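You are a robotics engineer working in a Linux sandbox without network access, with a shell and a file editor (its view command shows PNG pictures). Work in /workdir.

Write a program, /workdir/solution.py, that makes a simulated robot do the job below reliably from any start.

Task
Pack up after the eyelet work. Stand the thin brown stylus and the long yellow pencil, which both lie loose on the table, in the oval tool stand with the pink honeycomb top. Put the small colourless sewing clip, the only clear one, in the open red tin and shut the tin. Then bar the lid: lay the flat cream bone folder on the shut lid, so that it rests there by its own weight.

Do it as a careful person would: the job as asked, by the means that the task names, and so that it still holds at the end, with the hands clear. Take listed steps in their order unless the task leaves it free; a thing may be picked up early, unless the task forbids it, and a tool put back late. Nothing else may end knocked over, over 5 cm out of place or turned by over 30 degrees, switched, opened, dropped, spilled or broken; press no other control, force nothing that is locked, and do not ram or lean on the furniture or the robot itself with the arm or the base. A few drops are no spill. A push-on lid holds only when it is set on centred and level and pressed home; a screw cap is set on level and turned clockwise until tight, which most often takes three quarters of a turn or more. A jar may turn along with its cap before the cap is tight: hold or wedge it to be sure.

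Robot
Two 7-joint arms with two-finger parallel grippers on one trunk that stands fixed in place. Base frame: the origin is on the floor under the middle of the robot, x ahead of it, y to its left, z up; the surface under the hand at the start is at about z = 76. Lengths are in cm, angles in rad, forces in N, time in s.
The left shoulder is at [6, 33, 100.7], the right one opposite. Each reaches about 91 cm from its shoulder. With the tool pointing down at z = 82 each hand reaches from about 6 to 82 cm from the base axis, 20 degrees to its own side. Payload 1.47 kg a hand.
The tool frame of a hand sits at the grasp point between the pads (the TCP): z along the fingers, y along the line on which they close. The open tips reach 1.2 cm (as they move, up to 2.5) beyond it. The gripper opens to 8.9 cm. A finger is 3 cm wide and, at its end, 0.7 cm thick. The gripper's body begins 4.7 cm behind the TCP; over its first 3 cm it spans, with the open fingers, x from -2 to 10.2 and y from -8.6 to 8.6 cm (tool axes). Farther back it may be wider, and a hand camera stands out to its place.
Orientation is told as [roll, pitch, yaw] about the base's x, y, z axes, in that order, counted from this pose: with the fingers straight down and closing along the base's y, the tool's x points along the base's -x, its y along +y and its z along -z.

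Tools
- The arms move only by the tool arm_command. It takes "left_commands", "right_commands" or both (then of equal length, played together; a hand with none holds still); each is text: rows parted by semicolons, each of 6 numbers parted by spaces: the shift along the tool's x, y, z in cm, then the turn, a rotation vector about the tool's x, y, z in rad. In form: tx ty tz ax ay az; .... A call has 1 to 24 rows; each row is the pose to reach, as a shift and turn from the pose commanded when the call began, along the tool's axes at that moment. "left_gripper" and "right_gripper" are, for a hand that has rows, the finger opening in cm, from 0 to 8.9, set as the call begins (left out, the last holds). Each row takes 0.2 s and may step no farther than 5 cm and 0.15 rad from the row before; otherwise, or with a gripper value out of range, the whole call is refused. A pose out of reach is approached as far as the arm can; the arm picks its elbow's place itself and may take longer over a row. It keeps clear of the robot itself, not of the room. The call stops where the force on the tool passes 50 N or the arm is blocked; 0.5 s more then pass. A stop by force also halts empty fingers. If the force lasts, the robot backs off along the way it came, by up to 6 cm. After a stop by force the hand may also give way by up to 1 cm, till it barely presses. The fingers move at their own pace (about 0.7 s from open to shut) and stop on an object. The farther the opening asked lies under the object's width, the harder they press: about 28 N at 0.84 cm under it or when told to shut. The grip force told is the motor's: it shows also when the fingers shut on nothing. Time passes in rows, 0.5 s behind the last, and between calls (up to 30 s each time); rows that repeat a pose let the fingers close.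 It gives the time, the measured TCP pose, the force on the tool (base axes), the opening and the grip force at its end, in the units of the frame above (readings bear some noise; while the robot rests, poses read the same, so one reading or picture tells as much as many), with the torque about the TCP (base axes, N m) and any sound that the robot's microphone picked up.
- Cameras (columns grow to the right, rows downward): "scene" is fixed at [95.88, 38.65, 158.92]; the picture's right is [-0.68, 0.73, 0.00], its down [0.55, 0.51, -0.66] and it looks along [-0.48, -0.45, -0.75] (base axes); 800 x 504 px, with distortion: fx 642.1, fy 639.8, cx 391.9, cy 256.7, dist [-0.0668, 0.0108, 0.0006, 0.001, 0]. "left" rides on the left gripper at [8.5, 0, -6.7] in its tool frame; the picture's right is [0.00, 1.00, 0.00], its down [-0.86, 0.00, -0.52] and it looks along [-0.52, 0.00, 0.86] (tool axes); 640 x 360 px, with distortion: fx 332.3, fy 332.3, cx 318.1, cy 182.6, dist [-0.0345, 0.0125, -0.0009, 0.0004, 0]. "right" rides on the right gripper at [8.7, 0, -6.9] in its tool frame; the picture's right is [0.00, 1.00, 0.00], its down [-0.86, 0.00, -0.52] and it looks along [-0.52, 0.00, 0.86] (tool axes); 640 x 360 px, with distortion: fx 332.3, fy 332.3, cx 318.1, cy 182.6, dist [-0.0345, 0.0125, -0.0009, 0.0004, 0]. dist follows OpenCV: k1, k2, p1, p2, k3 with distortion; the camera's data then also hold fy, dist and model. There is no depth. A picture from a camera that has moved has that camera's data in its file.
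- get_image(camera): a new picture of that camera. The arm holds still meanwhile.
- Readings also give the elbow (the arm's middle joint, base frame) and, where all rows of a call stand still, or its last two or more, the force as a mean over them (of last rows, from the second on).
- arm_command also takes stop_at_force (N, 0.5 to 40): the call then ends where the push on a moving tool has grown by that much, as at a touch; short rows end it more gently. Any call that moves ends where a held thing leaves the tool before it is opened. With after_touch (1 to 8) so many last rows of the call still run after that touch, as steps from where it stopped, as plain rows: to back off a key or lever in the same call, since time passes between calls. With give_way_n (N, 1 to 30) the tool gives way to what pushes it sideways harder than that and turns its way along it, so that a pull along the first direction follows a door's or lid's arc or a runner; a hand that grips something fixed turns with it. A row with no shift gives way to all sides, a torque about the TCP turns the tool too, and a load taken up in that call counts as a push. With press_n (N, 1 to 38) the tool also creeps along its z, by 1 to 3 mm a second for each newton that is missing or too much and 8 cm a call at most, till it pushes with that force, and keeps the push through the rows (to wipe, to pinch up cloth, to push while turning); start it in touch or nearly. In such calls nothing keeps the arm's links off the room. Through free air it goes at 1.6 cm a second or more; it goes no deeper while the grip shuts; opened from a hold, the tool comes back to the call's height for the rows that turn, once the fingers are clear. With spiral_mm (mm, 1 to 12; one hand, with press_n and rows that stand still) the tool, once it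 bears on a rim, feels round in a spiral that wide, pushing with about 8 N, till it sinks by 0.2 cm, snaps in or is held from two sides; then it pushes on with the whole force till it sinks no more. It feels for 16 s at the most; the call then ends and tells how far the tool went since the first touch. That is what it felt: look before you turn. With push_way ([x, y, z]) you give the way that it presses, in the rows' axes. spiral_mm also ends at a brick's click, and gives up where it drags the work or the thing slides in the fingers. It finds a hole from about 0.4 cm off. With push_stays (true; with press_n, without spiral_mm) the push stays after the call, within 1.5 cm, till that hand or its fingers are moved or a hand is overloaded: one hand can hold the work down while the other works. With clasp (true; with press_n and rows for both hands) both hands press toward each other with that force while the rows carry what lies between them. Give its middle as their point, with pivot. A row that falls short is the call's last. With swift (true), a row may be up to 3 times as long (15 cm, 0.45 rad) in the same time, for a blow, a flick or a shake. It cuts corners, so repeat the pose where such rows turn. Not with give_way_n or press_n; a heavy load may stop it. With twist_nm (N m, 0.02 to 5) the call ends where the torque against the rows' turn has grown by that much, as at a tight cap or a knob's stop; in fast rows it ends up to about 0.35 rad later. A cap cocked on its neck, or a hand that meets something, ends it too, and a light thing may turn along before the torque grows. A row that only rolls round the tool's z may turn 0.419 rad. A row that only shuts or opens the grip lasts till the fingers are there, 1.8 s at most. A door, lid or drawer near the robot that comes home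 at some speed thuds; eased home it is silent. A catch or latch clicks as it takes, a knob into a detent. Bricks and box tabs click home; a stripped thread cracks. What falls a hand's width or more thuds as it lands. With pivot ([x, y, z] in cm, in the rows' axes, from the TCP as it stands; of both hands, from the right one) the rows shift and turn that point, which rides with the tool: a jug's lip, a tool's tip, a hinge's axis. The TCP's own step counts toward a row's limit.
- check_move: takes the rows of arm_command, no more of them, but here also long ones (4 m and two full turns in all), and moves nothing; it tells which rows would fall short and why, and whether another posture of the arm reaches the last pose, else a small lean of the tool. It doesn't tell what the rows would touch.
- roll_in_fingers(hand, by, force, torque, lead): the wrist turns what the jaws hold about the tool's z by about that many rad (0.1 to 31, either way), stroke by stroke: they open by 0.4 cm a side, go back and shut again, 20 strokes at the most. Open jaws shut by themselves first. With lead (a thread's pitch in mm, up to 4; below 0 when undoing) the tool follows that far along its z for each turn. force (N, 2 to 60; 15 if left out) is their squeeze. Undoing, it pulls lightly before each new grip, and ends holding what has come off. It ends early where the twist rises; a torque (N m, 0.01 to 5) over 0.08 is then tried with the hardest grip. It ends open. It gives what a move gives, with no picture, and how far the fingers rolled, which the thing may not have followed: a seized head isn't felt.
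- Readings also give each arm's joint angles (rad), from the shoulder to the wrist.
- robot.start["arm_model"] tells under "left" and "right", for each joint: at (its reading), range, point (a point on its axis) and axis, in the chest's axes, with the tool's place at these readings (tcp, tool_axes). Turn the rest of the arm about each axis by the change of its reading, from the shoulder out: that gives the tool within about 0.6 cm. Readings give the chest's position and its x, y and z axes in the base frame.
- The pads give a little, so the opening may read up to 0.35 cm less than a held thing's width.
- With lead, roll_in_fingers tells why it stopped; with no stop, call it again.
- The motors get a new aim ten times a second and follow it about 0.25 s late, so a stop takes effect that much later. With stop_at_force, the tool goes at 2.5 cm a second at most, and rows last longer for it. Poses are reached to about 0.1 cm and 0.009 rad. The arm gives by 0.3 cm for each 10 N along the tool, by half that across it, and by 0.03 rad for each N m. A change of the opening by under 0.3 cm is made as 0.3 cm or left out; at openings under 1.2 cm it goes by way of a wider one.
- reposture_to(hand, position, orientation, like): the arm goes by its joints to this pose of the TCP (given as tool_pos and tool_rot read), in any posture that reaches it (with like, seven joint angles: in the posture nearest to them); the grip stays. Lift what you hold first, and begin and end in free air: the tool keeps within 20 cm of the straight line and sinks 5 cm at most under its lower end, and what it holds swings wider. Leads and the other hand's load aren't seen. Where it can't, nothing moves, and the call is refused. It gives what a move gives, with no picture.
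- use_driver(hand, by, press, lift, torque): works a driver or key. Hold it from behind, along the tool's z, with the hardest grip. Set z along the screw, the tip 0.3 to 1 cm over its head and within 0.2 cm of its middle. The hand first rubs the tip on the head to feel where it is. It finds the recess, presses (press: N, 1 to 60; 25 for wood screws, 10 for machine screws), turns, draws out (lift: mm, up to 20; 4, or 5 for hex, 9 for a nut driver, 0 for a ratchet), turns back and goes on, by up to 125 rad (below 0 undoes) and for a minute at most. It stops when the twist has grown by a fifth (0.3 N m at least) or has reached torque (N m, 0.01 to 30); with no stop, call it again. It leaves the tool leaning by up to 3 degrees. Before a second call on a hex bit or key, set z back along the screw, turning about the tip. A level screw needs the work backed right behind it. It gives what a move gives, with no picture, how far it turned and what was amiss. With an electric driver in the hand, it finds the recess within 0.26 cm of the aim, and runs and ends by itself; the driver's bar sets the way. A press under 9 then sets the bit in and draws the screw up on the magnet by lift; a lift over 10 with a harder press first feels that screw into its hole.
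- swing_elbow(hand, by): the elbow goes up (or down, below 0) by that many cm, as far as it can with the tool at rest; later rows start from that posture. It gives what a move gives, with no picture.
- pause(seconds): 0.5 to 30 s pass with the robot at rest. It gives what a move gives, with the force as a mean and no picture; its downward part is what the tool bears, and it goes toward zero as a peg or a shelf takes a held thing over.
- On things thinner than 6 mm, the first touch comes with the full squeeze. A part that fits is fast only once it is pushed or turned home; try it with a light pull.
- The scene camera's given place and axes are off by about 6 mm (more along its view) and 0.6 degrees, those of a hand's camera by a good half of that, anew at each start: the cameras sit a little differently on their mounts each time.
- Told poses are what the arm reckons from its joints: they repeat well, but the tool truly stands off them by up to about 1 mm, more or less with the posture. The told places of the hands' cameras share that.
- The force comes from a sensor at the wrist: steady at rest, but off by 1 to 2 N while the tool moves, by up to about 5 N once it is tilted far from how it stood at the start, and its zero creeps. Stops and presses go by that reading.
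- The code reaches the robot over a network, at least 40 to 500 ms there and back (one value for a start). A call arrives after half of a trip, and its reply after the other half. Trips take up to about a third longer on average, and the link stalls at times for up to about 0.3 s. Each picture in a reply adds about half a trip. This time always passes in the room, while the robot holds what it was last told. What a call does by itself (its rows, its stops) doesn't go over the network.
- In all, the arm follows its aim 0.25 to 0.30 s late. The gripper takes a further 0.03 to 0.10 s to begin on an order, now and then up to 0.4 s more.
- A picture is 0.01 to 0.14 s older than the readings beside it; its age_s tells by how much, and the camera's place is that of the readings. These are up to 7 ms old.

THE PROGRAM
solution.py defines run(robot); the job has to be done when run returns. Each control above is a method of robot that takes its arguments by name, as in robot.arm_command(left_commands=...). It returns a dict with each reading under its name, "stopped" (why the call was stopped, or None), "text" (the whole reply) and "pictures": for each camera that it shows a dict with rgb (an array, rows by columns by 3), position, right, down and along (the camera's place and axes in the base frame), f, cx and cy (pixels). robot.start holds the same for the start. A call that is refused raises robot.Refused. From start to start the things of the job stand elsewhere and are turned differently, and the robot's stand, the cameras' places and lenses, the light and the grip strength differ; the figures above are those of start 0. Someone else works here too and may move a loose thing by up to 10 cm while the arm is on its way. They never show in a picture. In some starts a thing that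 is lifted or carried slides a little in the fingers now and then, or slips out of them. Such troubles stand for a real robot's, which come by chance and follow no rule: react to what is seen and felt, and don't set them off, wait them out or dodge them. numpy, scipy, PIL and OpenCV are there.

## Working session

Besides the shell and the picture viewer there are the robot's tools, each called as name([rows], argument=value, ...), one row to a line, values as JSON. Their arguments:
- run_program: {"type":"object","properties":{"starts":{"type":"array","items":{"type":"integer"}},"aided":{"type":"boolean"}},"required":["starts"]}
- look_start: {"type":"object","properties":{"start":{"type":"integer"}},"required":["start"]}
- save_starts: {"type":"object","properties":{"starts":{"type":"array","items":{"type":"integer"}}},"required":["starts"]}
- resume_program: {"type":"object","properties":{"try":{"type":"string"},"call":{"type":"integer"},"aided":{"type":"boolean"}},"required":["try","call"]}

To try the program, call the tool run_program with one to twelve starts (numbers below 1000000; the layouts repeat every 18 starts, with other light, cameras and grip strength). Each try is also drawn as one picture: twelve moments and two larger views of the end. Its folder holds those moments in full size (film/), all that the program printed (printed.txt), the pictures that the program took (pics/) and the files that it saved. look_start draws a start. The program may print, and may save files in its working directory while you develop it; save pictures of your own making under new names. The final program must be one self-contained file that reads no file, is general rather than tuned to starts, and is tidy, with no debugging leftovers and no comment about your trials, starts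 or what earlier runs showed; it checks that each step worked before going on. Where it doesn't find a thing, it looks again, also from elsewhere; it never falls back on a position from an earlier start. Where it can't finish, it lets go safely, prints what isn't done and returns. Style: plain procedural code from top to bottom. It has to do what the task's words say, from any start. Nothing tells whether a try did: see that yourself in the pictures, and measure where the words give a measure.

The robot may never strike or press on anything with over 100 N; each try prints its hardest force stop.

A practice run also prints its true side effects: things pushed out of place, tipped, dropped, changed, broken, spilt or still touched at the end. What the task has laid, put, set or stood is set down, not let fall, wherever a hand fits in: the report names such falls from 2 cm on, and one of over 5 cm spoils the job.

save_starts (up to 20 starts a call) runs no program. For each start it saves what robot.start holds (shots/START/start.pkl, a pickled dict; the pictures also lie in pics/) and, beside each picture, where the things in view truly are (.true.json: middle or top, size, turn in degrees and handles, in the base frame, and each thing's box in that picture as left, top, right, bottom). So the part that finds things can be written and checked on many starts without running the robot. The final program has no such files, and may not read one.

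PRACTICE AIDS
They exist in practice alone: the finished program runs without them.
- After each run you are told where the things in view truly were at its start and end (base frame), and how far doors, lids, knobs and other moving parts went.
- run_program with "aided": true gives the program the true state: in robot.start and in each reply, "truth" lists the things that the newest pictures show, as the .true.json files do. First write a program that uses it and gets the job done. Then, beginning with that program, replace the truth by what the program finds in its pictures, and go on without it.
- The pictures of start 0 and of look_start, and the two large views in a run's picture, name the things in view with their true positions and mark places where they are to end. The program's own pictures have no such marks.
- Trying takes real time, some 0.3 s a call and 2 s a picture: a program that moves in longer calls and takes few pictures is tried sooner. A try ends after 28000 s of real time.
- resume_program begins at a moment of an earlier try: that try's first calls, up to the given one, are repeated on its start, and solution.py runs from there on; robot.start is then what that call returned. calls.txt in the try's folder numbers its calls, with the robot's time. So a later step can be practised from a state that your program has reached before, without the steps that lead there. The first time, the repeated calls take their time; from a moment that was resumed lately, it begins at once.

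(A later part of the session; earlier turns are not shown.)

```bash
cd /workdir; cat src/d_steps.py
```

```text
# ---------------------------------------------------------------- the stylus and the pencil
# A rod is laid so that the hand can take it at a slant, with its point ahead of the fingers.
# Half a turn of the wrist then sets it upright, with the point in the camera's view.

def laying_place(hand, name):
    """A place on roomy bare table, between the rod and the stand, at which the hand can take the rod at a slant."""
    rod, stand = job.places[name], job.places["stand"]
    spots = np.moveaxis(np.indices(job.bare.shape), 0, -1) * CELL + AREA[0]
    room = ndimage.distance_transform_edt(job.bare & (top_at(spots, 0.5, clutter=False, but=name) <= TABLE), CELL)
    points, options = hand_points(2.4), []
    for spot in stand[:2] + np.stack(grid(24, 24, 2), -1).reshape(-1, 2):
        place = np.append(spot, bearing(hand, spot) - 0.93 * SIDE[hand])
        free = room[cells(on_thing(place, np.linspace(-7.5, 7.5, 11), 0, 0))].min()
        if free > 1.5:
            pose = slant_pose(hand, name, place)
            options.append((3 * strain(hand, pose) + 3 * max(lack(pose, points, 1.2, but=name) - 0.05, 0)
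                            + 0.2 * (distance(place, stand) + distance(place, rod)) - 2 * min(free, 6.5), tuple(place)))
    if not options:
        raise Trouble(f"there is no room to lay the {name}")
    return np.array(min(options)[1])


def slant_pose(hand, name, place):
    return pinch_pose(hand, place, (RODS[name]["length"] / 2 - RODS[name]["grip"], 0, SLANT), TABLE)


def lay_rod(name, place):
    hand, grip, _ = plan(name, [(along, abs(along)) for along in (0, -1.5, 1.5, -3, 3)], TABLE, [place], TABLE)
    pinch(hand, name, pinch_pose(hand, job.places[name], grip, TABLE))
    pose = pinch_pose(hand, place, grip, TABLE)
    travel(hand, pose + UP * 2)
    if lower(hand, pose, 0.7, 3) > 1.5:
        raise Trouble(f"something is in the way of the {name}")
    let_go(hand, place)


def rod_line(pose, tip, held):
    tip, held = in_base(pose, [tip, held])
    return tip, (tip - held) / np.linalg.norm(tip - held)


def gauge_rod(hand, name, tip, held, turn, spot):
    """Touches the table with the upright rod and looks at it. Gives the line of sight to the end of its body and that
    end's height, both for the hand's pose at the touch."""
    pose = pose_with(np.append(spot[:2], TABLE), tip, turn)
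    travel(hand, pose + UP * 2.5)
    if abs(lower(hand, pose, 2.5, 1.5)) > 2.3:
        raise Trouble(f"the {name} has shifted too far in the fingers")
    pose, pic = pose_of(hand), picture(hand)
    point, way = rod_line(pose, tip, held)
    pixel = held_rod_end(pic, name, np.append(point[:2], TABLE), way)
    if pixel is None:
        raise Trouble(f"the held {name} doesn't show as it should")
    return pose, pic, pixel


def rod_tip(name, held, pose, pic, pixel, sag=0.0):
    """The rod's point in the tool's axes, from its gauging; sag is how much lower the camera is than thought."""
    rod = RODS[name]
    end = at_height(dict(pic, position=pic["position"] - [0, 0, sag]), pixel, TABLE + rod["cone"])
    end = in_tool(pose, end + np.append(pic["along"][:2], 0) / np.linalg.norm(pic["along"][:2]) * rod["width"] / 2) * [1, 0, 1]
    return end + rod["cone"] * (end - held) / np.linalg.norm(end - held)


def raise_rod(hand, name, tip, held, turn, spot):
    """Gauges the held rod, and tilts the hand until the rod is upright. Gives the hand's spin and lean, and the gauging."""
    for _ in range(3):
        gauging = gauge_rod(hand, name, tip, held, turn, spot)
        tip = rod_tip(name, held, *gauging)
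        job.load.points = np.linspace(tip, tip + (held - tip) * RODS[name]["length"] / RODS[name]["grip"], 12)
        tilt = np.linalg.norm(turn[1:])
        off = np.arcsin(rod_line(gauging[0], tip, held)[1][:2] @ turn[1:] / tilt)
        if abs(off) < 0.06:
            return turn, gauging
        if abs(tilt - off - SLANT) > 0.35:
            break
        turn = turn * [1, 1 - off / tilt, 1 - off / tilt]
    raise Trouble(f"the {name} has turned too far in the fingers")


def free_hole(turn):
    """The hole that is farthest from a rod that stands already or, for the first rod, from the hand."""
    holes = on_thing(job.places["stand"], *np.transpose(HOLES), STAND_TOP)
    apart = [sum(distance(hole, end) for ends in job.standing.values() for end in ends) or hole[:2] @ turn[1:] for hole in holes]
    return HOLES[np.argmax(apart)]


def rest_rod(hand, name, tip, ahead):
    """Leans the seated rod a little against the far side of its hole, so that it has no way to fall when let go."""
    pose = pose_of(hand)
    play = (HOLE_WIDTH - RODS[name]["width"]) / 2
    seat = pose_with(in_base(pose, tip) + (play + 0.05) * ahead, tip, pose[3:] - np.r_[0, 0.035 * ahead[:2]])
    move(hand, pose + UP * 0.25, seat + UP * 0.25, step=0.2)
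    lower(hand, seat, 0.5, 1.5)


def insert_rod(hand, name, held, turn, gauging):
    """Lowers the upright rod through a hole to the stand's floor. False if it has to be gauged anew first."""
    hole, tip = free_hole(turn), rod_tip(name, held, *gauging)
    ahead = np.append(turn[1:], 0) / np.linalg.norm(turn[1:])
    travel(hand, pose_with(on_thing(job.places["stand"], *hole, STAND_TOP + 1), tip, turn))
    for nudge in (0, -0.3, 0.3, -0.6, 0.6):
        pose, pic = pose_of(hand), picture(hand)
        pixel = held_rod_end(pic, name, *rod_line(pose, tip, held))
        if pixel is None or abs(pixel[1] - gauging[2][1]) > 2.5:
            return False
        stand, sag, fit = fit_lattice(pic, job.places["stand"])
        if fit < 0.65:
            raise Trouble("the stand isn't where it was")
        stand = fit_lattice(dict(pic, position=pic["position"] - [0, 0, sag]), stand)[0]
        tip = rod_tip(name, held, *gauging, sag)
        seat = pose_with(on_thing(stand, *hole, STAND_FLOOR) + nudge * ahead, tip, turn)
        above = seat + UP * (STAND_TOP + 1 - STAND_FLOOR)
        move(hand, above - UP * 0.4)
        move(hand, seat - UP * 1.2, guard=2.5, step=0.25)
        if pose_of(hand)[2] - seat[2] < 0.9:
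            job.standing[name] = on_thing(stand, *hole, np.array([STAND_TOP, STAND_FLOOR + RODS[name]["length"]]))
            rest_rod(hand, name, tip, ahead)
            return True
        move(hand, above, step=1.0)
    raise Trouble(f"the {name} didn't go into the stand")


def stand_rod(name):
    others = [place[1] for thing, place in job.places.items() if thing == "open tin"]
    hand = "left" if others and "stand" in job.places and others[0] < job.places["stand"][1] else "right"
    find("stand", hand)
    rod, _ = find(name, hand)
    job.standing.pop(name, None)
    spot = laying_place(hand, name)
    if distance(rod, spot) > 3 or abs(wrap(rod[2] - spot[2])) > 0.2:
        lay_rod(name, spot)
        rod, _ = find(name, hand)
        if distance(rod, spot) > 4 or abs(wrap(rod[2] - spot[2])) > 0.25:
            raise Trouble(f"the {name} isn't where it was laid")
    pinch(hand, name, slant_pose(hand, name, rod))

    length, width, grip = (RODS[name][key] for key in ("length", "width", "grip"))
    tip, held = in_tool(job.load.pose, on_thing(rod, [length / 2, length / 2 - grip], 0, TABLE + width / 2)) * [1, 0, 1]
    turn = job.load.pose[3:] + [np.pi * SIDE[hand], 0, 0]
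    for _ in range(4):
        turn, gauging = raise_rod(hand, name, tip, held, turn, rod)
        tip = rod_tip(name, held, *gauging)
        if insert_rod(hand, name, held, turn, gauging):
            let_go(hand)
            move(hand, pose_of(hand) + np.r_[-6 * turn[1:] / np.linalg.norm(turn[1:]), 2, 0, 0, 0], step=1.5)
            return
    raise Trouble(f"the {name} keeps shifting in the fingers")


def rod_stands(name):
    stand = job.places.get("stand")
    if stand is None:
        return False
    hand = job.busy or nearer_hand(stand)
    aside = np.append(stand[:2], bearing(hand, stand) + (0, 0.5, -0.5)[job.attempt % 3])
    pics = [look(hand, on_thing(aside, -7, across, 0), 38) for across in (-11, 11)]
    stand = next((place for place in (recognise(pic, "stand", stand, 11) for pic in pics) if place is not None), stand)
    note_place("stand", stand)
    foot, top, score = standing_rod(pics, name, stand)
    if score > 0.4:
        job.standing[name] = np.array([foot, top])
        job.places.pop(name, None)
    return score > 0.4


# ---------------------------------------------------------------- the clip

def spot_in(tin, spot):
    return np.append(on_thing(tin, spot[0], spot[1], 0)[:2], tin[2] + spot[2])


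def follow(hand, name):
    """The place of the tin as the hand sees it from close above."""
    pic = picture(hand)
    place, fit = fit_rim(pic, job.places[name]) if name == "open tin" else (None, 0)
    if fit < 0.27:
        place = recognise(pic, name, job.places[name], 11)
    if place is None:
        raise Trouble("the tin isn't where it was")
    note_place(name, place)
    return place


def put_clip():
    tin, pic = find("open tin")
    spot, astray = free_spot(pic, tin), clip_at_tin(pic, tin)
    if astray:
        job.places["clip"] = spot_in(tin, astray[0])
    else:
        find("clip", job.busy)
    floor, drop = TIN_RIM if astray else TABLE, TIN_RIM + 0.1
    hand, grip, target = plan("clip", [(0, 0)], floor, [spot_in(tin, spot + [0, 0, turn]) for turn in (0, np.pi)], drop)
    spot[2] = target[2] - tin[2]
    pinch(hand, "clip", pinch_pose(hand, job.places["clip"], grip, floor))
    for _ in range(3):
        travel(hand, pinch_pose(hand, spot_in(tin, spot), grip, drop) + UP * 7)
        before, tin = tin, follow(hand, "open tin")
        if distance(before, tin) < 1.5:
            break
    if lower(hand, pinch_pose(hand, spot_in(tin, spot), grip, drop), 0, 2) > 0.5:
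        raise Trouble("something is in the way over the tin")
    let_go(hand, gap=0.6)


def clip_in_tin():
    tin, pic = find("open tin", job.busy)
    seen = clip_at_tin(pic, tin)
    if seen:
        job.places.pop("clip", None)
    return bool(seen and seen[1])


# ---------------------------------------------------------------- the lid

def lid_pose(hand, tin, angle, tilt, back=0.0):
    """The pose in which the shut fingers bear on the lid's back at this angle."""
    along = HINGE - 6.0 * np.cos(angle) + 0.7 * np.sin(angle) + 0.75 * min(1, angle / 0.8) + back
    height = TIN_RIM + 0.1 + 6.0 * np.sin(angle) + 0.7 * np.cos(angle)
    turn = np.pi / 2 * np.sign(wrap(bearing(hand, tin) - tin[2]))
    return pinch_pose(hand, tin, (along, turn, tilt), height)


def shut_tin():
    name = "shut tin" if "shut tin" in job.places else "open tin"
    before = job.places[name]
    tin, _ = find(name)
    tin[2] += np.pi * (name == "shut tin" and abs(wrap(tin[2] - before[2])) > np.pi / 2)
    hand = nearer_hand(tin)
    tilt = min((0, 0.15, 0.3, 0.45), key=lambda t: strain(hand, lid_pose(hand, tin, 0, t)))
    if name == "open tin":
        travel(hand, lid_pose(hand, tin, LID_OPEN, tilt, 2) + UP * 4, 0)
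        arc = [lid_pose(hand, tin, angle, tilt) for angle in np.linspace(LID_OPEN, 0.2, 12)]
        if move(hand, lid_pose(hand, tin, LID_OPEN, tilt, 2), *arc, guard=6, step=0.5):
            raise Trouble("the lid met something")
        job.places["shut tin"] = job.places.pop("open tin")
    else:
        travel(hand, lid_pose(hand, tin, 0.4, tilt), 0)
    home = lid_pose(hand, tin, 0, tilt) - UP * 0.65
    move(hand, home - UP * 0.8, guard=12, step=0.2)
    job.lid_home = "click" in job.now["text"] or abs(pose_of(hand)[2] - home[2]) < 0.12


def tin_is_shut():
    name = "shut tin" if "shut tin" in job.places else "open tin"
    last = job.places[name]
    pic = look(nearer_hand(last), last, LOOKS[name][5])
    for name in ("open tin", "shut tin"):
        place = recognise(pic, name, last, 11)
        if place is not None:
            place[2] += np.pi * (name == "shut tin" and abs(wrap(place[2] - last[2])) > np.pi / 2)
            job.places.pop("open tin", None), job.places.pop("shut tin", None)
            note_place(name, place)
            return name == "shut tin" and job.lid_home
    return False


# ---------------------------------------------------------------- the folder

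def folder_grips(pic, folder):
    """Spots along the folder, each with a cost for lying off its middle and for things beside it."""
    a, b = grid(1.5, 0.6, 0.1)
    grips = []
    for along in np.arange(-3.5, 3.6, 0.5):
        beside = [sample(pic["light"], project(pic, on_thing(folder, along + a, side * (1.8 + b), TABLE + 0.5))) for side in (-1, 1)]
        grips.append((along, 0.4 * abs(along) + 25 * ramp(np.array(beside), 0.3, 0.5).mean()))
    return sorted(grips, key=lambda grip: grip[1])[job.attempt % 3:][:3]


def lay_folder():
    tin = job.places["shut tin"]
    folder, pic = find("folder")
    targets = [np.append(tin[:2], tin[2] + turn) for turn in np.arange(0, 2 * np.pi, np.pi / 4)]
    hand, grip, target = plan("folder", folder_grips(pic, folder), TABLE + 0.2, targets, TIN_TOP)
    pinch(hand, "folder", pinch_pose(hand, folder, grip, TABLE + 0.2))
    for _ in range(3):
        travel(hand, pinch_pose(hand, np.append(tin[:2], target[2]), grip, TIN_TOP) + UP * 7)
        before, tin = tin, follow(hand, "shut tin")
        if distance(before, tin) < 1.5:
            break
    target = np.append(tin[:2], target[2])
    if lower(hand, pinch_pose(hand, target, grip, TIN_TOP), 0.6, 3) > 1.5:
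        raise Trouble("something is in the way over the lid")
    let_go(hand, target)


def folder_on_lid():
    last = job.places["shut tin"]
    pic = look(job.busy or nearer_hand(last), last, 26)
    tin = recognise(pic, "shut tin", last, 11)
    if tin is None:
        tin, pic = find("shut tin")
    note_place("shut tin", tin)
    folder = recognise(pic, "folder", tin, 4, TIN_TOP + 0.5)
    return folder is not None and tin_edge(*in_thing(tin, folder)) < -0.8


# ---------------------------------------------------------------- the job

def begin(robot):
    job.robot, job.now = robot, dict(robot.start)
    job.places, job.standing, job.load, job.busy, job.lid_home, job.attempt = {}, {}, None, None, False, 0
    job.shots, job.offset, job.table_colour = {hand: [] for hand in SIDE}, {}, {}
    job.bare = np.zeros(np.round((AREA[1] - AREA[0]) / CELL).astype(int), bool)
    for hand in SIDE:
        raw = robot.start["pictures"][hand]
        job.table_colour[hand] = np.median(log_colours(raw["rgb"]).reshape(-1, 3), 0)
        take_in(hand, raw)


def tried(action, *names):
    """What the action gives; after a trouble, whatever is held is set down and None is given."""
    try:
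        return action(*names)
    except Trouble as trouble:
        print(f"Trouble: {trouble}")
        put_back()


def carry_out(action, check, *names):
    """Repeats the action until the check shows that it worked."""
    for job.attempt in range(TRIES):
        tried(action, *names)
        if tried(check, *names):
            return True
    return False


def run(robot):
    begin(robot)
    tried(park, "right")
    tried(survey)
    steps = [("stand the stylus in the stand", stand_rod, rod_stands, "stylus"),
             ("stand the pencil in the stand", stand_rod, rod_stands, "pencil"),
             ("put the clip in the tin", put_clip, clip_in_tin),
             ("shut the tin", shut_tin, tin_is_shut),
             ("lay the folder on the lid", lay_folder, folder_on_lid)]
    while steps and carry_out(*steps[0][1:]):
        print(f"Done: {steps.pop(0)[0]}")
    undone = [step[0] for step in steps]
    for name in list(job.standing):
        if not (tried(rod_stands, name) or carry_out(stand_rod, rod_stands, name)):
            undone.append(f"keep the {name} in the stand")
    if job.busy:
        tried(park, job.busy)
    for words in undone:
        print(f"Not done: {words}")
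```

```bash
cd /workdir; for s in 1 2 4 6 7 8 9 10 11 12 13 14; do echo "== $s"; grep "Trouble\|Done\|Not done\|MOVED\|clip_at_tin\|standing_rod" runs/010_start$s/printed.txt | cut -c1-230 | head -40; done | head -230
```

```text
== 1
     standing_rod ('stylus', (array([50.19, -0.97, 79.4 ]), array([48.39,  1.83, 89.4 ]), np.float32(0.6073532)), ([49.6, -0.4, 82.9], -155.0, 4))
Done: stand the stylus in the stand
     standing_rod ('pencil', (array([49.89, -6.06, 79.4 ]), array([50.13, -7.98, 91.4 ]), np.float32(0.9857599)), ([49.7, -6.8, 83.8], 175.0, 8))
Done: stand the pencil in the stand
     clip_at_tin (None, ([46.0, 27.0, 76.3], -90.0, 0))
Trouble: the tin isn't where it was
     clip_at_tin (None, ([46.0, 27.0, 76.3], -87.0, 0))
     clip_at_tin (None, ([46.0, 27.0, 76.3], -87.0, 0))
Trouble: the tin isn't where it was
     clip_at_tin (None, ([46.0, 27.0, 76.3], -83.0, 0))
     clip_at_tin (None, ([46.0, 27.0, 76.3], -83.0, 0))
Trouble: the tin isn't where it was
     clip_at_tin (None, ([46.0, 27.0, 76.3], -80.0, 0))
     clip_at_tin (None, ([46.0, 27.0, 76.3], -80.0, 0))
  MOVED sewing clip [43.3, 16.8, 77.4] -89.0 -> [43.3, 16.9, 76.4] -92.0 0
     clip_at_tin ((array([1.76, 1.36, 2.75]), True), ([43.3, 16.9, 76.4], -92.0, 0))
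Done: put the clip in the tin
Done: shut the tin
Done: lay the folder on the lid
     standing_rod ('stylus', (array([50.32, -2.08, 79.4 ]), array([48.72,  0.72, 89.4 ]), np.float32(0.39543328)), ([49.1, -0.2, 82.9], -157.0, 7))
Trouble: a finger met something above the stylus
     standing_rod ('stylus', (array([50.71, -2.88, 79.4 ]), array([48.91,  0.52, 89.4 ]), np.float32(0.33862108)), ([49.1, -0.2, 82.8], -157.0, 8))
Trouble: a finger met something above the stylus
     standing_rod ('stylus', (array([49.91, -0.88, 79.4 ]), array([48.91,  0.52, 89.4 ]), np.float32(0.41378203)), ([49.1, -0.1, 82.8], -157.0, 8))
     standing_rod ('pencil', (array([49.9 , -6.11, 79.4 ]), array([50.14, -8.03, 91.4 ]), np.float32(0.981657)), ([49.7, -6.8, 83.8], 175.0, 8))
== 2
     standing_rod ('stylus', (array([54.53, -0.55, 79.4 ]), array([54.73,  0.05, 89.4 ]), np.float32(0.7815315)), ([54.7, -0.4, 82.9], -164.0, 4))
Done: stand the stylus in the stand
     standing_rod ('pencil', (array([54.93, -6.13, 79.4 ]), array([55.17, -4.93, 91.4 ]), np.float32(0.9922433)), ([55.0, -5.6, 83.9], 173.0, 6))
Done: stand the pencil in the stand
     clip_at_tin (None, ([51.0, 27.0, 76.3], -90.0, 0))
  MOVED sewing clip [48.5, 13.3, 77.4] 126.0 -> [48.5, 13.3, 76.4] 126.0 0
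     clip_at_tin ((array([-1.68,  1.36,  0.65]), True), ([48.5, 13.3, 76.4], 126.0, 0))
Done: put the clip in the tin
Done: shut the tin
Trouble: the tin isn't where it was
  MOVED bone folder [73.6, -10.9, 83.1] -174.0 -> [63.9, 7.3, 76.5] 180.0 180
Trouble: the folder slipped out of the fingers
Done: lay the folder on the lid
     standing_rod ('stylus', (array([53.28, -1.75, 79.4 ]), array([54.48,  0.25, 89.4 ]), np.float32(0.56394017)), ([54.6, -0.4, 82.9], -165.0, 4))
     standing_rod ('pencil', (array([54.42, -6.2 , 79.4 ]), array([55.14, -4.76, 91.4 ]), np.float32(0.97688234)), ([55.0, -5.6, 83.9], 173.0, 6))
== 4
  MOVED embossing stylus [54.6, 4.2, 82.9] -156.0 -> [55.2, 3.2, 82.7] -159.0 14
  MOVED embossing stylus [55.2, 3.2, 82.7] -159.0 -> [55.3, 2.7, 82.3] -158.0 25
     standing_rod ('stylus', (array([54.95,  3.23, 79.4 ]), array([56.35, -0.37, 89.4 ]), np.float32(0.5835093)), ([55.3, 2.7, 82.3], -158.0, 25))
Done: stand the stylus in the stand
     standing_rod ('pencil', (array([54.53, -1.11, 79.4 ]), array([54.77, -0.63, 91.4 ]), np.float32(0.9901638)), ([54.6, -0.8, 83.9], 178.0, 3))
Done: stand the pencil in the stand
     clip_at_tin (None, ([51.0, 32.0, 76.3], -90.0, 0))
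Trouble: the tin isn't where it was
     clip_at_tin (None, ([51.0, 32.0, 76.3], -87.0, 0))
     clip_at_tin (None, ([51.0, 32.0, 76.3], -87.0, 0))
  MOVED sewing clip [51.0, 32.0, 76.3] -87.0 -> [44.4, 33.7, 76.3] -48.0 0
Trouble: the fingers didn't get the clip
     clip_at_tin (None, ([44.4, 33.7, 76.3], -48.0, 0))
     clip_at_tin (None, ([44.4, 33.7, 76.3], -48.0, 0))
  MOVED sewing clip [49.8, 21.9, 77.4] -51.0 -> [49.6, 21.7, 76.6] -55.0 31
     clip_at_tin ((array([1.84, 0.48, 0.79]), True), ([49.6, 21.7, 76.6], -55.0, 31))
Done: put the clip in the tin
Done: shut the tin
Done: lay the folder on the lid
     standing_rod ('stylus', (array([54.94,  2.86, 79.4 ]), array([56.54, -0.34, 89.4 ]), np.float32(0.45306367)), ([55.4, 2.7, 82.3], -160.0, 25))
     standing_rod ('pencil', (array([54.92, -1.54, 79.4 ]), array([54.44, -0.34, 91.4 ]), np.float32(0.98685247)), ([54.6, -0.8, 83.9], 178.0, 3))
== 6
     standing_rod ('stylus', (array([54.62, -5.45, 79.4 ]), array([54.42, -5.25, 89.4 ]), np.float32(0.7851562)), ([54.6, -5.4, 82.9], -171.0, 3))
Done: stand the stylus in the stand
     standing_rod ('pencil', (array([ 54.95, -11.37,  79.4 ]), array([54.71, -9.93, 91.4 ]), np.float32(0.98618096)), ([54.8, -10.7, 83.9], 165.0, 5))
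Done: stand the pencil in the stand
     clip_at_tin (None, ([51.0, 22.0, 76.3], -90.0, 0))
Trouble: the tin isn't where it was
     clip_at_tin (None, ([50.9, 21.9, 76.3], -88.0, 0))
     clip_at_tin (None, ([50.9, 21.9, 76.3], -88.0, 0))
  MOVED sewing clip [51.9, 8.4, 77.4] -92.0 -> [51.9, 8.5, 76.4] -91.0 0
     clip_at_tin ((array([-1.44, -2.  ,  0.  ]), True), ([51.9, 8.5, 76.4], -91.0, 0))
Done: put the clip in the tin
Done: shut the tin
Done: lay the folder on the lid
     standing_rod ('stylus', (array([54.21, -4.97, 79.4 ]), array([54.01, -4.77, 89.4 ]), np.float32(0.78537524)), ([54.4, -5.3, 82.9], -171.0, 3))
     standing_rod ('pencil', (array([ 54.18, -10.16,  79.4 ]), array([ 55.14, -10.4 ,  91.4 ]), np.float32(0.98383445)), ([54.8, -10.7, 83.9], 165.0, 5))
== 7
     standing_rod ('stylus', (array([ 54.79, -10.31,  79.4 ]), array([54.79, -9.71, 89.4 ]), np.float32(0.9008786)), ([54.7, -10.5, 82.9], 169.0, 3))
Done: stand the stylus in the stand
  MOVED embossing stylus [54.6, -10.4, 82.9] 170.0 -> [56.2, -10.0, 82.3] 161.0 26
     standing_rod ('pencil', (array([ 54.69, -15.46,  79.4 ]), array([ 55.17, -15.46,  91.4 ]), np.float32(0.99523675)), ([54.8, -15.9, 83.9], 160.0, 3))
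Done: stand the pencil in the stand
     clip_at_tin (None, ([51.0, 17.0, 76.3], -90.0, 0))
  MOVED sewing clip [51.0, 17.0, 76.3] -90.0 -> [43.0, 16.9, 76.3] -35.0 0
  MOVED sewing clip [43.0, 16.9, 76.3] -35.0 -> [42.3, 16.9, 76.3] -32.0 0
Trouble: the fingers didn't get the clip
     clip_at_tin (None, ([42.3, 16.9, 76.3], -32.0, 0))
     clip_at_tin (None, ([42.3, 16.9, 76.3], -32.0, 0))
Trouble: the tin isn't where it was
     clip_at_tin (None, ([42.3, 17.0, 76.3], -32.0, 0))
     clip_at_tin (None, ([42.3, 17.0, 76.3], -32.0, 0))
Trouble: the tin isn't where it was
     clip_at_tin (None, ([42.4, 17.0, 76.3], -32.0, 0))
     clip_at_tin (None, ([42.4, 17.0, 76.3], -32.0, 0))
  MOVED sewing clip [49.4, 3.5, 77.5] 38.0 -> [49.4, 3.5, 76.4] 52.0 0
     clip_at_tin ((array([-1.44,  0.48,  2.49]), True), ([49.4, 3.5, 76.4], 52.0, 0))
Done: put the clip in the tin
Done: shut the tin
Done: lay the folder on the lid
     standing_rod ('stylus', (array([55.53, -9.89, 79.4 ]), array([58.93, -8.69, 89.4 ]), np.float32(0.7380911)), ([56.2, -10.0, 82.3], 161.0, 26))
     standing_rod ('pencil', (array([ 54.71, -15.47,  79.4 ]), array([ 55.19, -15.71,  91.4 ]), np.float32(0.9947257)), ([54.8, -15.9, 83.9], 160.0, 3))
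== 8
     standing_rod ('stylus', (array([50.  , -6.07, 79.4 ]), array([49.8 , -4.87, 89.4 ]), np.float32(0.7507205)), ([49.8, -5.4, 82.9], -159.0, 4))
Done: stand the stylus in the stand
     standing_rod ('pencil', (array([ 50.04, -11.23,  79.4 ]), array([ 50.28, -10.51,  91.4 ]), np.float32(0.993389)), ([49.9, -10.8, 83.9], 171.0, 4))
Done: stand the pencil in the stand
     clip_at_tin (None, ([46.0, 22.0, 76.3], -90.0, 0))
  MOVED sewing clip [44.8, 11.8, 77.5] -48.0 -> [44.3, 11.5, 76.6] -46.0 90
     clip_at_tin ((array([1.92, 1.12, 0.79]), True), ([44.3, 11.5, 76.6], -46.0, 90))
Done: put the clip in the tin
     standing_rod ('stylus', (array([48.87, -6.11, 79.4 ]), array([50.47, -4.51, 89.4 ]), np.float32(0.42382655)), ([49.8, -5.4, 82.9], -159.0, 4))
     standing_rod ('pencil', (array([ 49.61, -11.31,  79.4 ]), array([ 49.85, -10.35,  91.4 ]), np.float32(0.9819131)), ([49.9, -10.8, 83.9], 171.0, 4))
Not done: shut the tin
Not done: lay the folder on the lid
== 9
     standing_rod ('stylus', (array([49.67, -0.64, 79.4 ]), array([49.47,  0.36, 89.4 ]), np.float32(0.74659467)), ([49.6, -0.5, 82.9], -155.0, 3))
Done: stand the stylus in the stand
     standing_rod ('pencil', (array([50.14, -6.64, 79.4 ]), array([50.14, -5.68, 91.4 ]), np.float32(0.9836914)), ([49.7, -5.8, 83.9], 177.0, 3))
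Done: stand the pencil in the stand
     clip_at_tin (None, ([46.0, 27.0, 76.3], -90.0, 0))
Trouble: the tin isn't where it was
     clip_at_tin (None, ([46.2, 27.1, 76.3], -87.0, 0))
     clip_at_tin (None, ([46.2, 27.1, 76.3], -87.0, 0))
Trouble: the tin isn't where it was
     clip_at_tin (None, ([46.3, 27.2, 76.3], -85.0, 0))
     clip_at_tin (None, ([46.3, 27.2, 76.3], -85.0, 0))
Trouble: the tin isn't where it was
     clip_at_tin (None, ([46.4, 27.2, 76.3], -83.0, 0))
     clip_at_tin (None, ([46.4, 27.2, 76.3], -83.0, 0))
  MOVED sewing clip [46.4, 27.2, 76.3] -83.0 -> [40.8, 26.2, 76.3] -37.0 0
Trouble: the fingers didn't get the clip
     clip_at_tin (None, ([40.8, 26.2, 76.3], -37.0, 0))
     clip_at_tin (None, ([40.8, 26.2, 76.3], -37.0, 0))
Trouble: the hand met something on its way down
     clip_at_tin ((array([-2.08, -0.56,  0.  ]), True), ([40.8, 26.2, 76.3], -37.0, 0))
Done: put the clip in the tin
Done: shut the tin
Trouble: the tin isn't where it was
Trouble: the tin isn't where it was
Trouble: the tin isn't where it was
Trouble: the tin isn't where it was
Trouble: the tin isn't where it was
Done: lay the folder on the lid
     standing_rod ('stylus', (array([50.13, -1.76, 79.4 ]), array([48.93,  0.44, 89.4 ]), np.float32(0.7000852)), ([49.3, -0.4, 82.9], -155.0, 4))
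     standing_rod ('pencil', (array([48.15, -5.01, 79.4 ]), array([48.87, -0.69, 91.4 ]), np.float32(0.1317798)), ([49.7, -5.8, 83.9], 177.0, 3))
Trouble: the hand met something on its way down
     standing_rod ('pencil', (array([49.35, -6.47, 79.4 ]), array([49.83, -5.27, 91.4 ]), np.float32(0.99447215)), ([49.7, -5.8, 83.9], 176.0, 4))
== 10
  MOVED embossing stylus [64.6, -0.8, 82.9] 175.0 -> [64.9, -2.3, 82.4] 173.0 24
     standing_rod ('stylus', (array([65.58, -1.34, 79.4 ]), array([64.98, -4.94, 89.4 ]), np.float32(0.50124264)), ([64.9, -2.3, 82.4], 173.0, 24))
Done: stand the stylus in the stand
     standing_rod ('pencil', (array([64.35, -5.34, 79.4 ]), array([63.87, -7.5 , 91.4 ]), np.float32(0.93697214)), ([64.3, -6.7, 83.9], 165.0, 6))
Done: stand the pencil in the stand
     clip_at_tin ((array([ 0.08, -0.96,  0.  ]), False), ([61.0, 27.0, 76.3], -90.0, 0))
Trouble: the fingers didn't get the clip
     clip_at_tin ((array([ 0.08, -0.8 ,  0.  ]), True), ([61.0, 27.0, 76.3], -90.0, 0))
Done: put the clip in the tin
Done: shut the tin
Done: lay the folder on the lid
     standing_rod ('stylus', (array([63.94, -5.75, 79.4 ]), array([64.34, -8.55, 89.4 ]), np.float32(0.30512422)), ([65.0, -2.3, 82.4], 172.0, 23))
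  MOVED pencil [64.3, -6.7, 83.9] 165.0 -> [63.5, -7.5, 83.6] 151.0 17
  MOVED embossing stylus [65.0, -2.3, 82.4] 172.0 -> [65.5, -2.9, 82.5] 159.0 27
Trouble: the hand met something on its way down
     standing_rod ('stylus', (array([65.52, -1.59, 79.4 ]), array([65.32, -5.19, 89.4 ]), np.float32(0.7737578)), ([65.3, -2.7, 82.4], 170.0, 23))
     standing_rod ('pencil', (array([65.  , -6.75, 79.4 ]), array([61.88, -8.67, 91.4 ]), np.float32(0.7956956)), ([63.6, -7.4, 83.6], 151.0, 16))
== 11
     standing_rod ('stylus', (array([54.42, -5.44, 79.4 ]), array([53.82, -5.64, 89.4 ]), np.float32(0.67923087)), ([54.2, -5.7, 82.9], 176.0, 5))
Done: stand the stylus in the stand
     standing_rod ('pencil', (array([ 55.23, -11.33,  79.4 ]), array([55.23, -9.89, 91.4 ]), np.float32(0.9914464)), ([55.0, -10.6, 83.9], 163.0, 5))
Done: stand the pencil in the stand
     clip_at_tin (None, ([51.0, 22.0, 76.3], -90.0, 0))
Trouble: the tin isn't where it was
     clip_at_tin (None, ([51.1, 22.0, 76.3], -88.0, 0))
     clip_at_tin (None, ([51.1, 22.0, 76.3], -88.0, 0))
Trouble: the tin isn't where it was
     clip_at_tin (None, ([51.1, 22.0, 76.3], -87.0, 0))
     clip_at_tin (None, ([51.1, 22.0, 76.3], -87.0, 0))
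Trouble: the tin isn't where it was
     clip_at_tin (None, ([51.0, 22.0, 76.3], -85.0, 0))
     clip_at_tin (None, ([51.0, 22.0, 76.3], -85.0, 0))
Trouble: the tin isn't where it was
     clip_at_tin (None, ([51.0, 22.0, 76.3], -83.0, 0))
     clip_at_tin (None, ([51.0, 22.0, 76.3], -83.0, 0))
Trouble: the tin isn't where it was
     clip_at_tin (None, ([51.0, 22.1, 76.3], -81.0, 0))
     clip_at_tin (None, ([51.0, 22.1, 76.3], -81.0, 0))
Trouble: the tin isn't where it was
     clip_at_tin (None, ([50.9, 22.1, 76.3], -80.0, 0))
     standing_rod ('stylus', (array([54.59, -5.39, 79.4 ]), array([53.39, -5.59, 89.4 ]), np.float32(0.49391574)), ([54.1, -5.6, 82.9], 176.0, 6))
     standing_rod ('pencil', (array([ 54.58, -11.03,  79.4 ]), array([55.3 , -9.83, 91.4 ]), np.float32(0.9669754)), ([55.0, -10.6, 83.9], 163.0, 5))
Not done: put the clip in the tin
Not done: shut the tin
Not done: lay the folder on the lid
== 12
     standing_rod ('stylus', (array([ 64.83, -16.11,  79.4 ]), array([ 65.83, -15.51,  89.4 ]), np.float32(0.7977701)), ([65.3, -15.6, 82.9], -179.0, 6))
Done: stand the stylus in the stand
     standing_rod ('pencil', (array([ 64.34, -20.88,  79.4 ]), array([ 64.82, -20.64,  91.4 ]), np.float32(0.9645324)), ([64.8, -20.8, 83.9], 159.0, 4))
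Done: stand the pencil in the stand
     clip_at_tin ((array([ 2.  , -0.4 ,  0.39]), True), ([61.0, 12.0, 76.3], -90.0, 0))
Trouble: the fingers didn't get the clip
     clip_at_tin ((array([ 0.08, -0.96,  0.  ]), True), ([61.0, 12.0, 76.3], -90.0, 0))
Done: put the clip in the tin
Done: shut the tin
  MOVED bone folder [83.5, -26.2, 83.6] -174.0 -> [79.1, -21.3, 76.5] -158.0 180
Trouble: the folder slipped out of the fingers
Done: lay the folder on the lid
     standing_rod ('stylus', (array([ 64.39, -15.67,  79.4 ]), array([ 65.99, -15.67,  89.4 ]), np.float32(0.77031237)), ([65.3, -15.6, 82.9], -179.0, 6))
     standing_rod ('pencil', (array([ 64.33, -20.9 ,  79.4 ]), array([ 64.81, -20.66,  91.4 ]), np.float32(0.9477171)), ([64.8, -20.8, 83.9], 159.0, 4))
== 13
     standing_rod ('stylus', (array([ 64.45, -15.55,  79.4 ]), array([ 64.85, -14.95,  89.4 ]), np.float32(0.7733102)), ([64.8, -15.4, 82.9], -179.0, 3))
Done: stand the stylus in the stand
     standing_rod ('pencil', (array([ 64.49, -20.65,  79.4 ]), array([ 65.45, -20.17,  91.4 ]), np.float32(0.9822089)), ([65.0, -20.6, 83.9], 157.0, 4))
Done: stand the pencil in the stand
     clip_at_tin ((array([ 0.08, -0.88,  0.  ]), True), ([61.0, 12.0, 76.3], -90.0, 0))
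Trouble: the fingers didn't get the clip
     clip_at_tin ((array([ 0.08, -0.88,  0.  ]), True), ([61.0, 12.0, 76.3], -90.0, 0))
Done: put the clip in the tin
Done: shut the tin
Done: lay the folder on the lid
     standing_rod ('stylus', (array([ 64.88, -15.46,  79.4 ]), array([ 65.68, -14.66,  89.4 ]), np.float32(0.75372946)), ([65.2, -15.2, 82.9], -179.0, 6))
     standing_rod ('pencil', (array([ 64.47, -20.63,  79.4 ]), array([ 65.43, -20.15,  91.4 ]), np.float32(0.9813941)), ([65.0, -20.6, 83.9], 157.0, 4))
== 14
     standing_rod ('stylus', (array([ 49.76, -15.97,  79.4 ]), array([ 49.96, -15.17,  89.4 ]), np.float32(0.67411995)), ([49.7, -15.4, 82.9], 168.0, 3))
Done: stand the stylus in the stand
     standing_rod ('pencil', (array([ 49.74, -20.79,  79.4 ]), array([ 50.7 , -21.03,  91.4 ]), np.float32(0.958828)), ([50.0, -20.8, 83.9], 139.0, 4))
Done: stand the pencil in the stand
```

```bash
cd /workdir; cat dev/show.py; ls runs/010_start11 | tr '\n' ' '; echo; grep -n "follow" -A4 runs/010_start11/printed.txt | cut -c1-220 | head -40
```

```text
# show.py out cols scale crop(x0,y0,x1,y1|-) files...
import sys,pickle,cv2,numpy as np
out,cols,scale,crop=sys.argv[1],int(sys.argv[2]),float(sys.argv[3]),sys.argv[4]
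ims=[]
for f in sys.argv[5:]:
    im=cv2.imdecode(pickle.load(open(f,'rb'))['raw']['rgb'],1)[:,:,::-1]
    if crop!='-':
        x0,y0,x1,y1=map(int,crop.split(',')); im=im[y0:y1,x0:x1]
    im=cv2.resize(np.ascontiguousarray(im),None,fx=scale,fy=scale,interpolation=cv2.INTER_CUBIC if scale>1 else cv2.INTER_AREA)
    p=f.split('/'); cv2.putText(im,p[-2]+' '+p[-1][:22],(3,12),0,0.4,(0,255,255),1); ims.append(im)
while len(ims)%cols: ims.append(ims[0]*0)
cv2.imwrite(out,np.vstack([np.hstack(ims[i:i+cols]) for i in range(0,len(ims),cols)]))
calls.txt film film.png p01_survey-look.pkl p02_survey-look.pkl p03_survey-look.pkl p04_stand_rod-find-look.pkl p05_stand_rod-find-look.pkl p06_stand_rod-find-look.pkl p07_stand_rod-raise_rod-gauge_rod.pkl p08_stand_rod-insert_rod.pkl p09_rod_stands-look.pkl p10_rod_stands-look.pkl p11_stand_rod-find-look.pkl p12_stand_rod-find-look.pkl p13_stand_rod-find-look.pkl p14_stand_rod-raise_rod-gauge_rod.pkl p15_stand_rod-insert_rod.pkl p16_stand_rod-insert_rod.pkl p17_stand_rod-insert_rod.pkl p18_rod_stands-look.pkl p19_rod_stands-look.pkl p20_put_clip-find-look.pkl p21_put_clip-find-look.pkl p22_put_clip-follow.pkl p23_clip_in_tin-find-look.pkl p24_put_clip-find-look.pkl p25_put_clip-find-look.pkl p26_put_clip-follow.pkl p27_clip_in_tin-find-look.pkl p28_put_clip-find-look.pkl p29_put_clip-find-look.pkl p30_put_clip-follow.pkl p31_clip_in_tin-find-look.pkl p32_put_clip-find-look.pkl p33_put_clip-find-look.pkl p34_put_clip-follow.pkl p35_clip_in_tin-find-look.pkl p36_put_clip-find-look.pkl p37_put_clip-find-look.pkl p38_put_clip-follow.pkl p39_clip_in_tin-find-look.pkl p40_put_clip-find-look.pkl p41_put_clip-find-look.pkl p42_put_clip-follow.pkl p43_clip_in_tin-find-look.pkl p44_rod_stands-look.pkl p45_rod_stands-look.pkl p46_rod_stands-look.pkl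 p47_rod_stands-look.pkl pics printed.txt solution.py 
220:  PIC p22_put_clip-follow offset [-0.02  0.28  0.23] real 523
221-     fit_rim (array([49.99, 10.17,  1.57]), 0.1)
222-     match ('open tin', array([50.74, 10.14,  1.5 ]), 0.63)
223-     recognise ('open tin', None, ([50.0, 10.0, 76.5], -90.0, 0))
224-Trouble: the tin isn't where it was
--
263:  PIC p26_put_clip-follow offset [-0.02  0.33  0.23] real 593
264-     fit_rim (array([50.02, 10.13,  1.57]), 0.15)
265-     match ('open tin', array([48.83, 20.17,  6.16]), 0.6)
266-     recognise ('open tin', None, ([50.0, 10.0, 76.5], -90.0, 0))
267-Trouble: the tin isn't where it was
--
306:  PIC p30_put_clip-follow offset [0.01 0.3  0.19] real 660
307-     fit_rim (array([49.98, 10.15,  1.57]), 0.1)
308-     match ('open tin', array([56.93, 21.18,  3.14]), 0.65)
309-     recognise ('open tin', None, ([50.0, 10.0, 76.5], -90.0, 0))
310-Trouble: the tin isn't where it was
--
349:  PIC p34_put_clip-follow offset [0.01 0.3  0.19] real 735
350-     fit_rim (array([49.98, 10.06,  1.57]), 0.14)
351-     match ('open tin', array([57.55, 18.77,  3.04]), 0.61)
352-     recognise ('open tin', None, ([50.0, 10.0, 76.5], -90.0, 0))
353-Trouble: the tin isn't where it was
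--
392:  PIC p38_put_clip-follow offset [0.01 0.3  0.19] real 806
393-     fit_rim (array([50.01, 10.12,  1.57]), 0.11)
394-     match ('open tin', array([50.63,  9.85,  1.5 ]), 0.62)
395-     recognise ('open tin', None, ([50.0, 10.0, 76.5], -90.0, 0))
396-Trouble: the tin isn't where it was
--
435:  PIC p42_put_clip-follow offset [0.01 0.3  0.19] real 869
436-     fit_rim (array([50.01, 10.1 ,  1.56]), 0.1)
437-     match ('open tin', array([56.99, 21.49,  3.12]), 0.62)
438-     recognise ('open tin', None, ([50.0, 10.0, 76.5], -90.0, 0))
439-Trouble: the tin isn't where it was
```

```bash
cd /workdir; python dev/show.py dev/m0.png 3 0.8 - runs/010_start11/p20* runs/010_start11/p21* runs/010_start11/p22* runs/010_start10/p*put_clip-find* runs/010_start9/p*follow.pkl | head; ls runs/010_start10 | tr '\n' ' '
```

```text
calls.txt film film.png p01_survey-look.pkl p02_survey-look.pkl p03_survey-look.pkl p04_stand_rod-find-look.pkl p05_stand_rod-find-look.pkl p06_stand_rod-find-look.pkl p07_stand_rod-raise_rod-gauge_rod.pkl p08_stand_rod-raise_rod-gauge_rod.pkl p09_stand_rod-insert_rod.pkl p10_rod_stands-look.pkl p11_rod_stands-look.pkl p12_stand_rod-find-look.pkl p13_stand_rod-find-look.pkl p14_stand_rod-find-look.pkl p15_stand_rod-raise_rod-gauge_rod.pkl p16_stand_rod-raise_rod-gauge_rod.pkl p17_stand_rod-insert_rod.pkl p18_rod_stands-look.pkl p19_rod_stands-look.pkl p20_put_clip-find-look.pkl p21_clip_in_tin-find-look.pkl p22_shut_tin-find-look.pkl p23_tin_is_shut-look.pkl p24_lay_folder-find-look.pkl p25_lay_folder-follow.pkl p26_folder_on_lid-look.pkl p27_rod_stands-look.pkl p28_rod_stands-look.pkl p29_stand_rod-find-look.pkl p30_stand_rod-find-guesses-look.pkl p31_stand_rod-find-guesses-look.pkl p32_stand_rod-find-guesses-look.pkl p33_stand_rod-find-guesses-look.pkl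 p34_stand_rod-find-look.pkl p35_stand_rod-find-guesses-look.pkl p36_stand_rod-find-look.pkl p37_stand_rod-find-guesses-look.pkl p38_stand_rod-find-guesses-look.pkl p39_stand_rod-find-look.pkl p40_rod_stands-look.pkl p41_rod_stands-look.pkl p42_rod_stands-look.pkl p43_rod_stands-look.pkl pics printed.txt solution.py 
```

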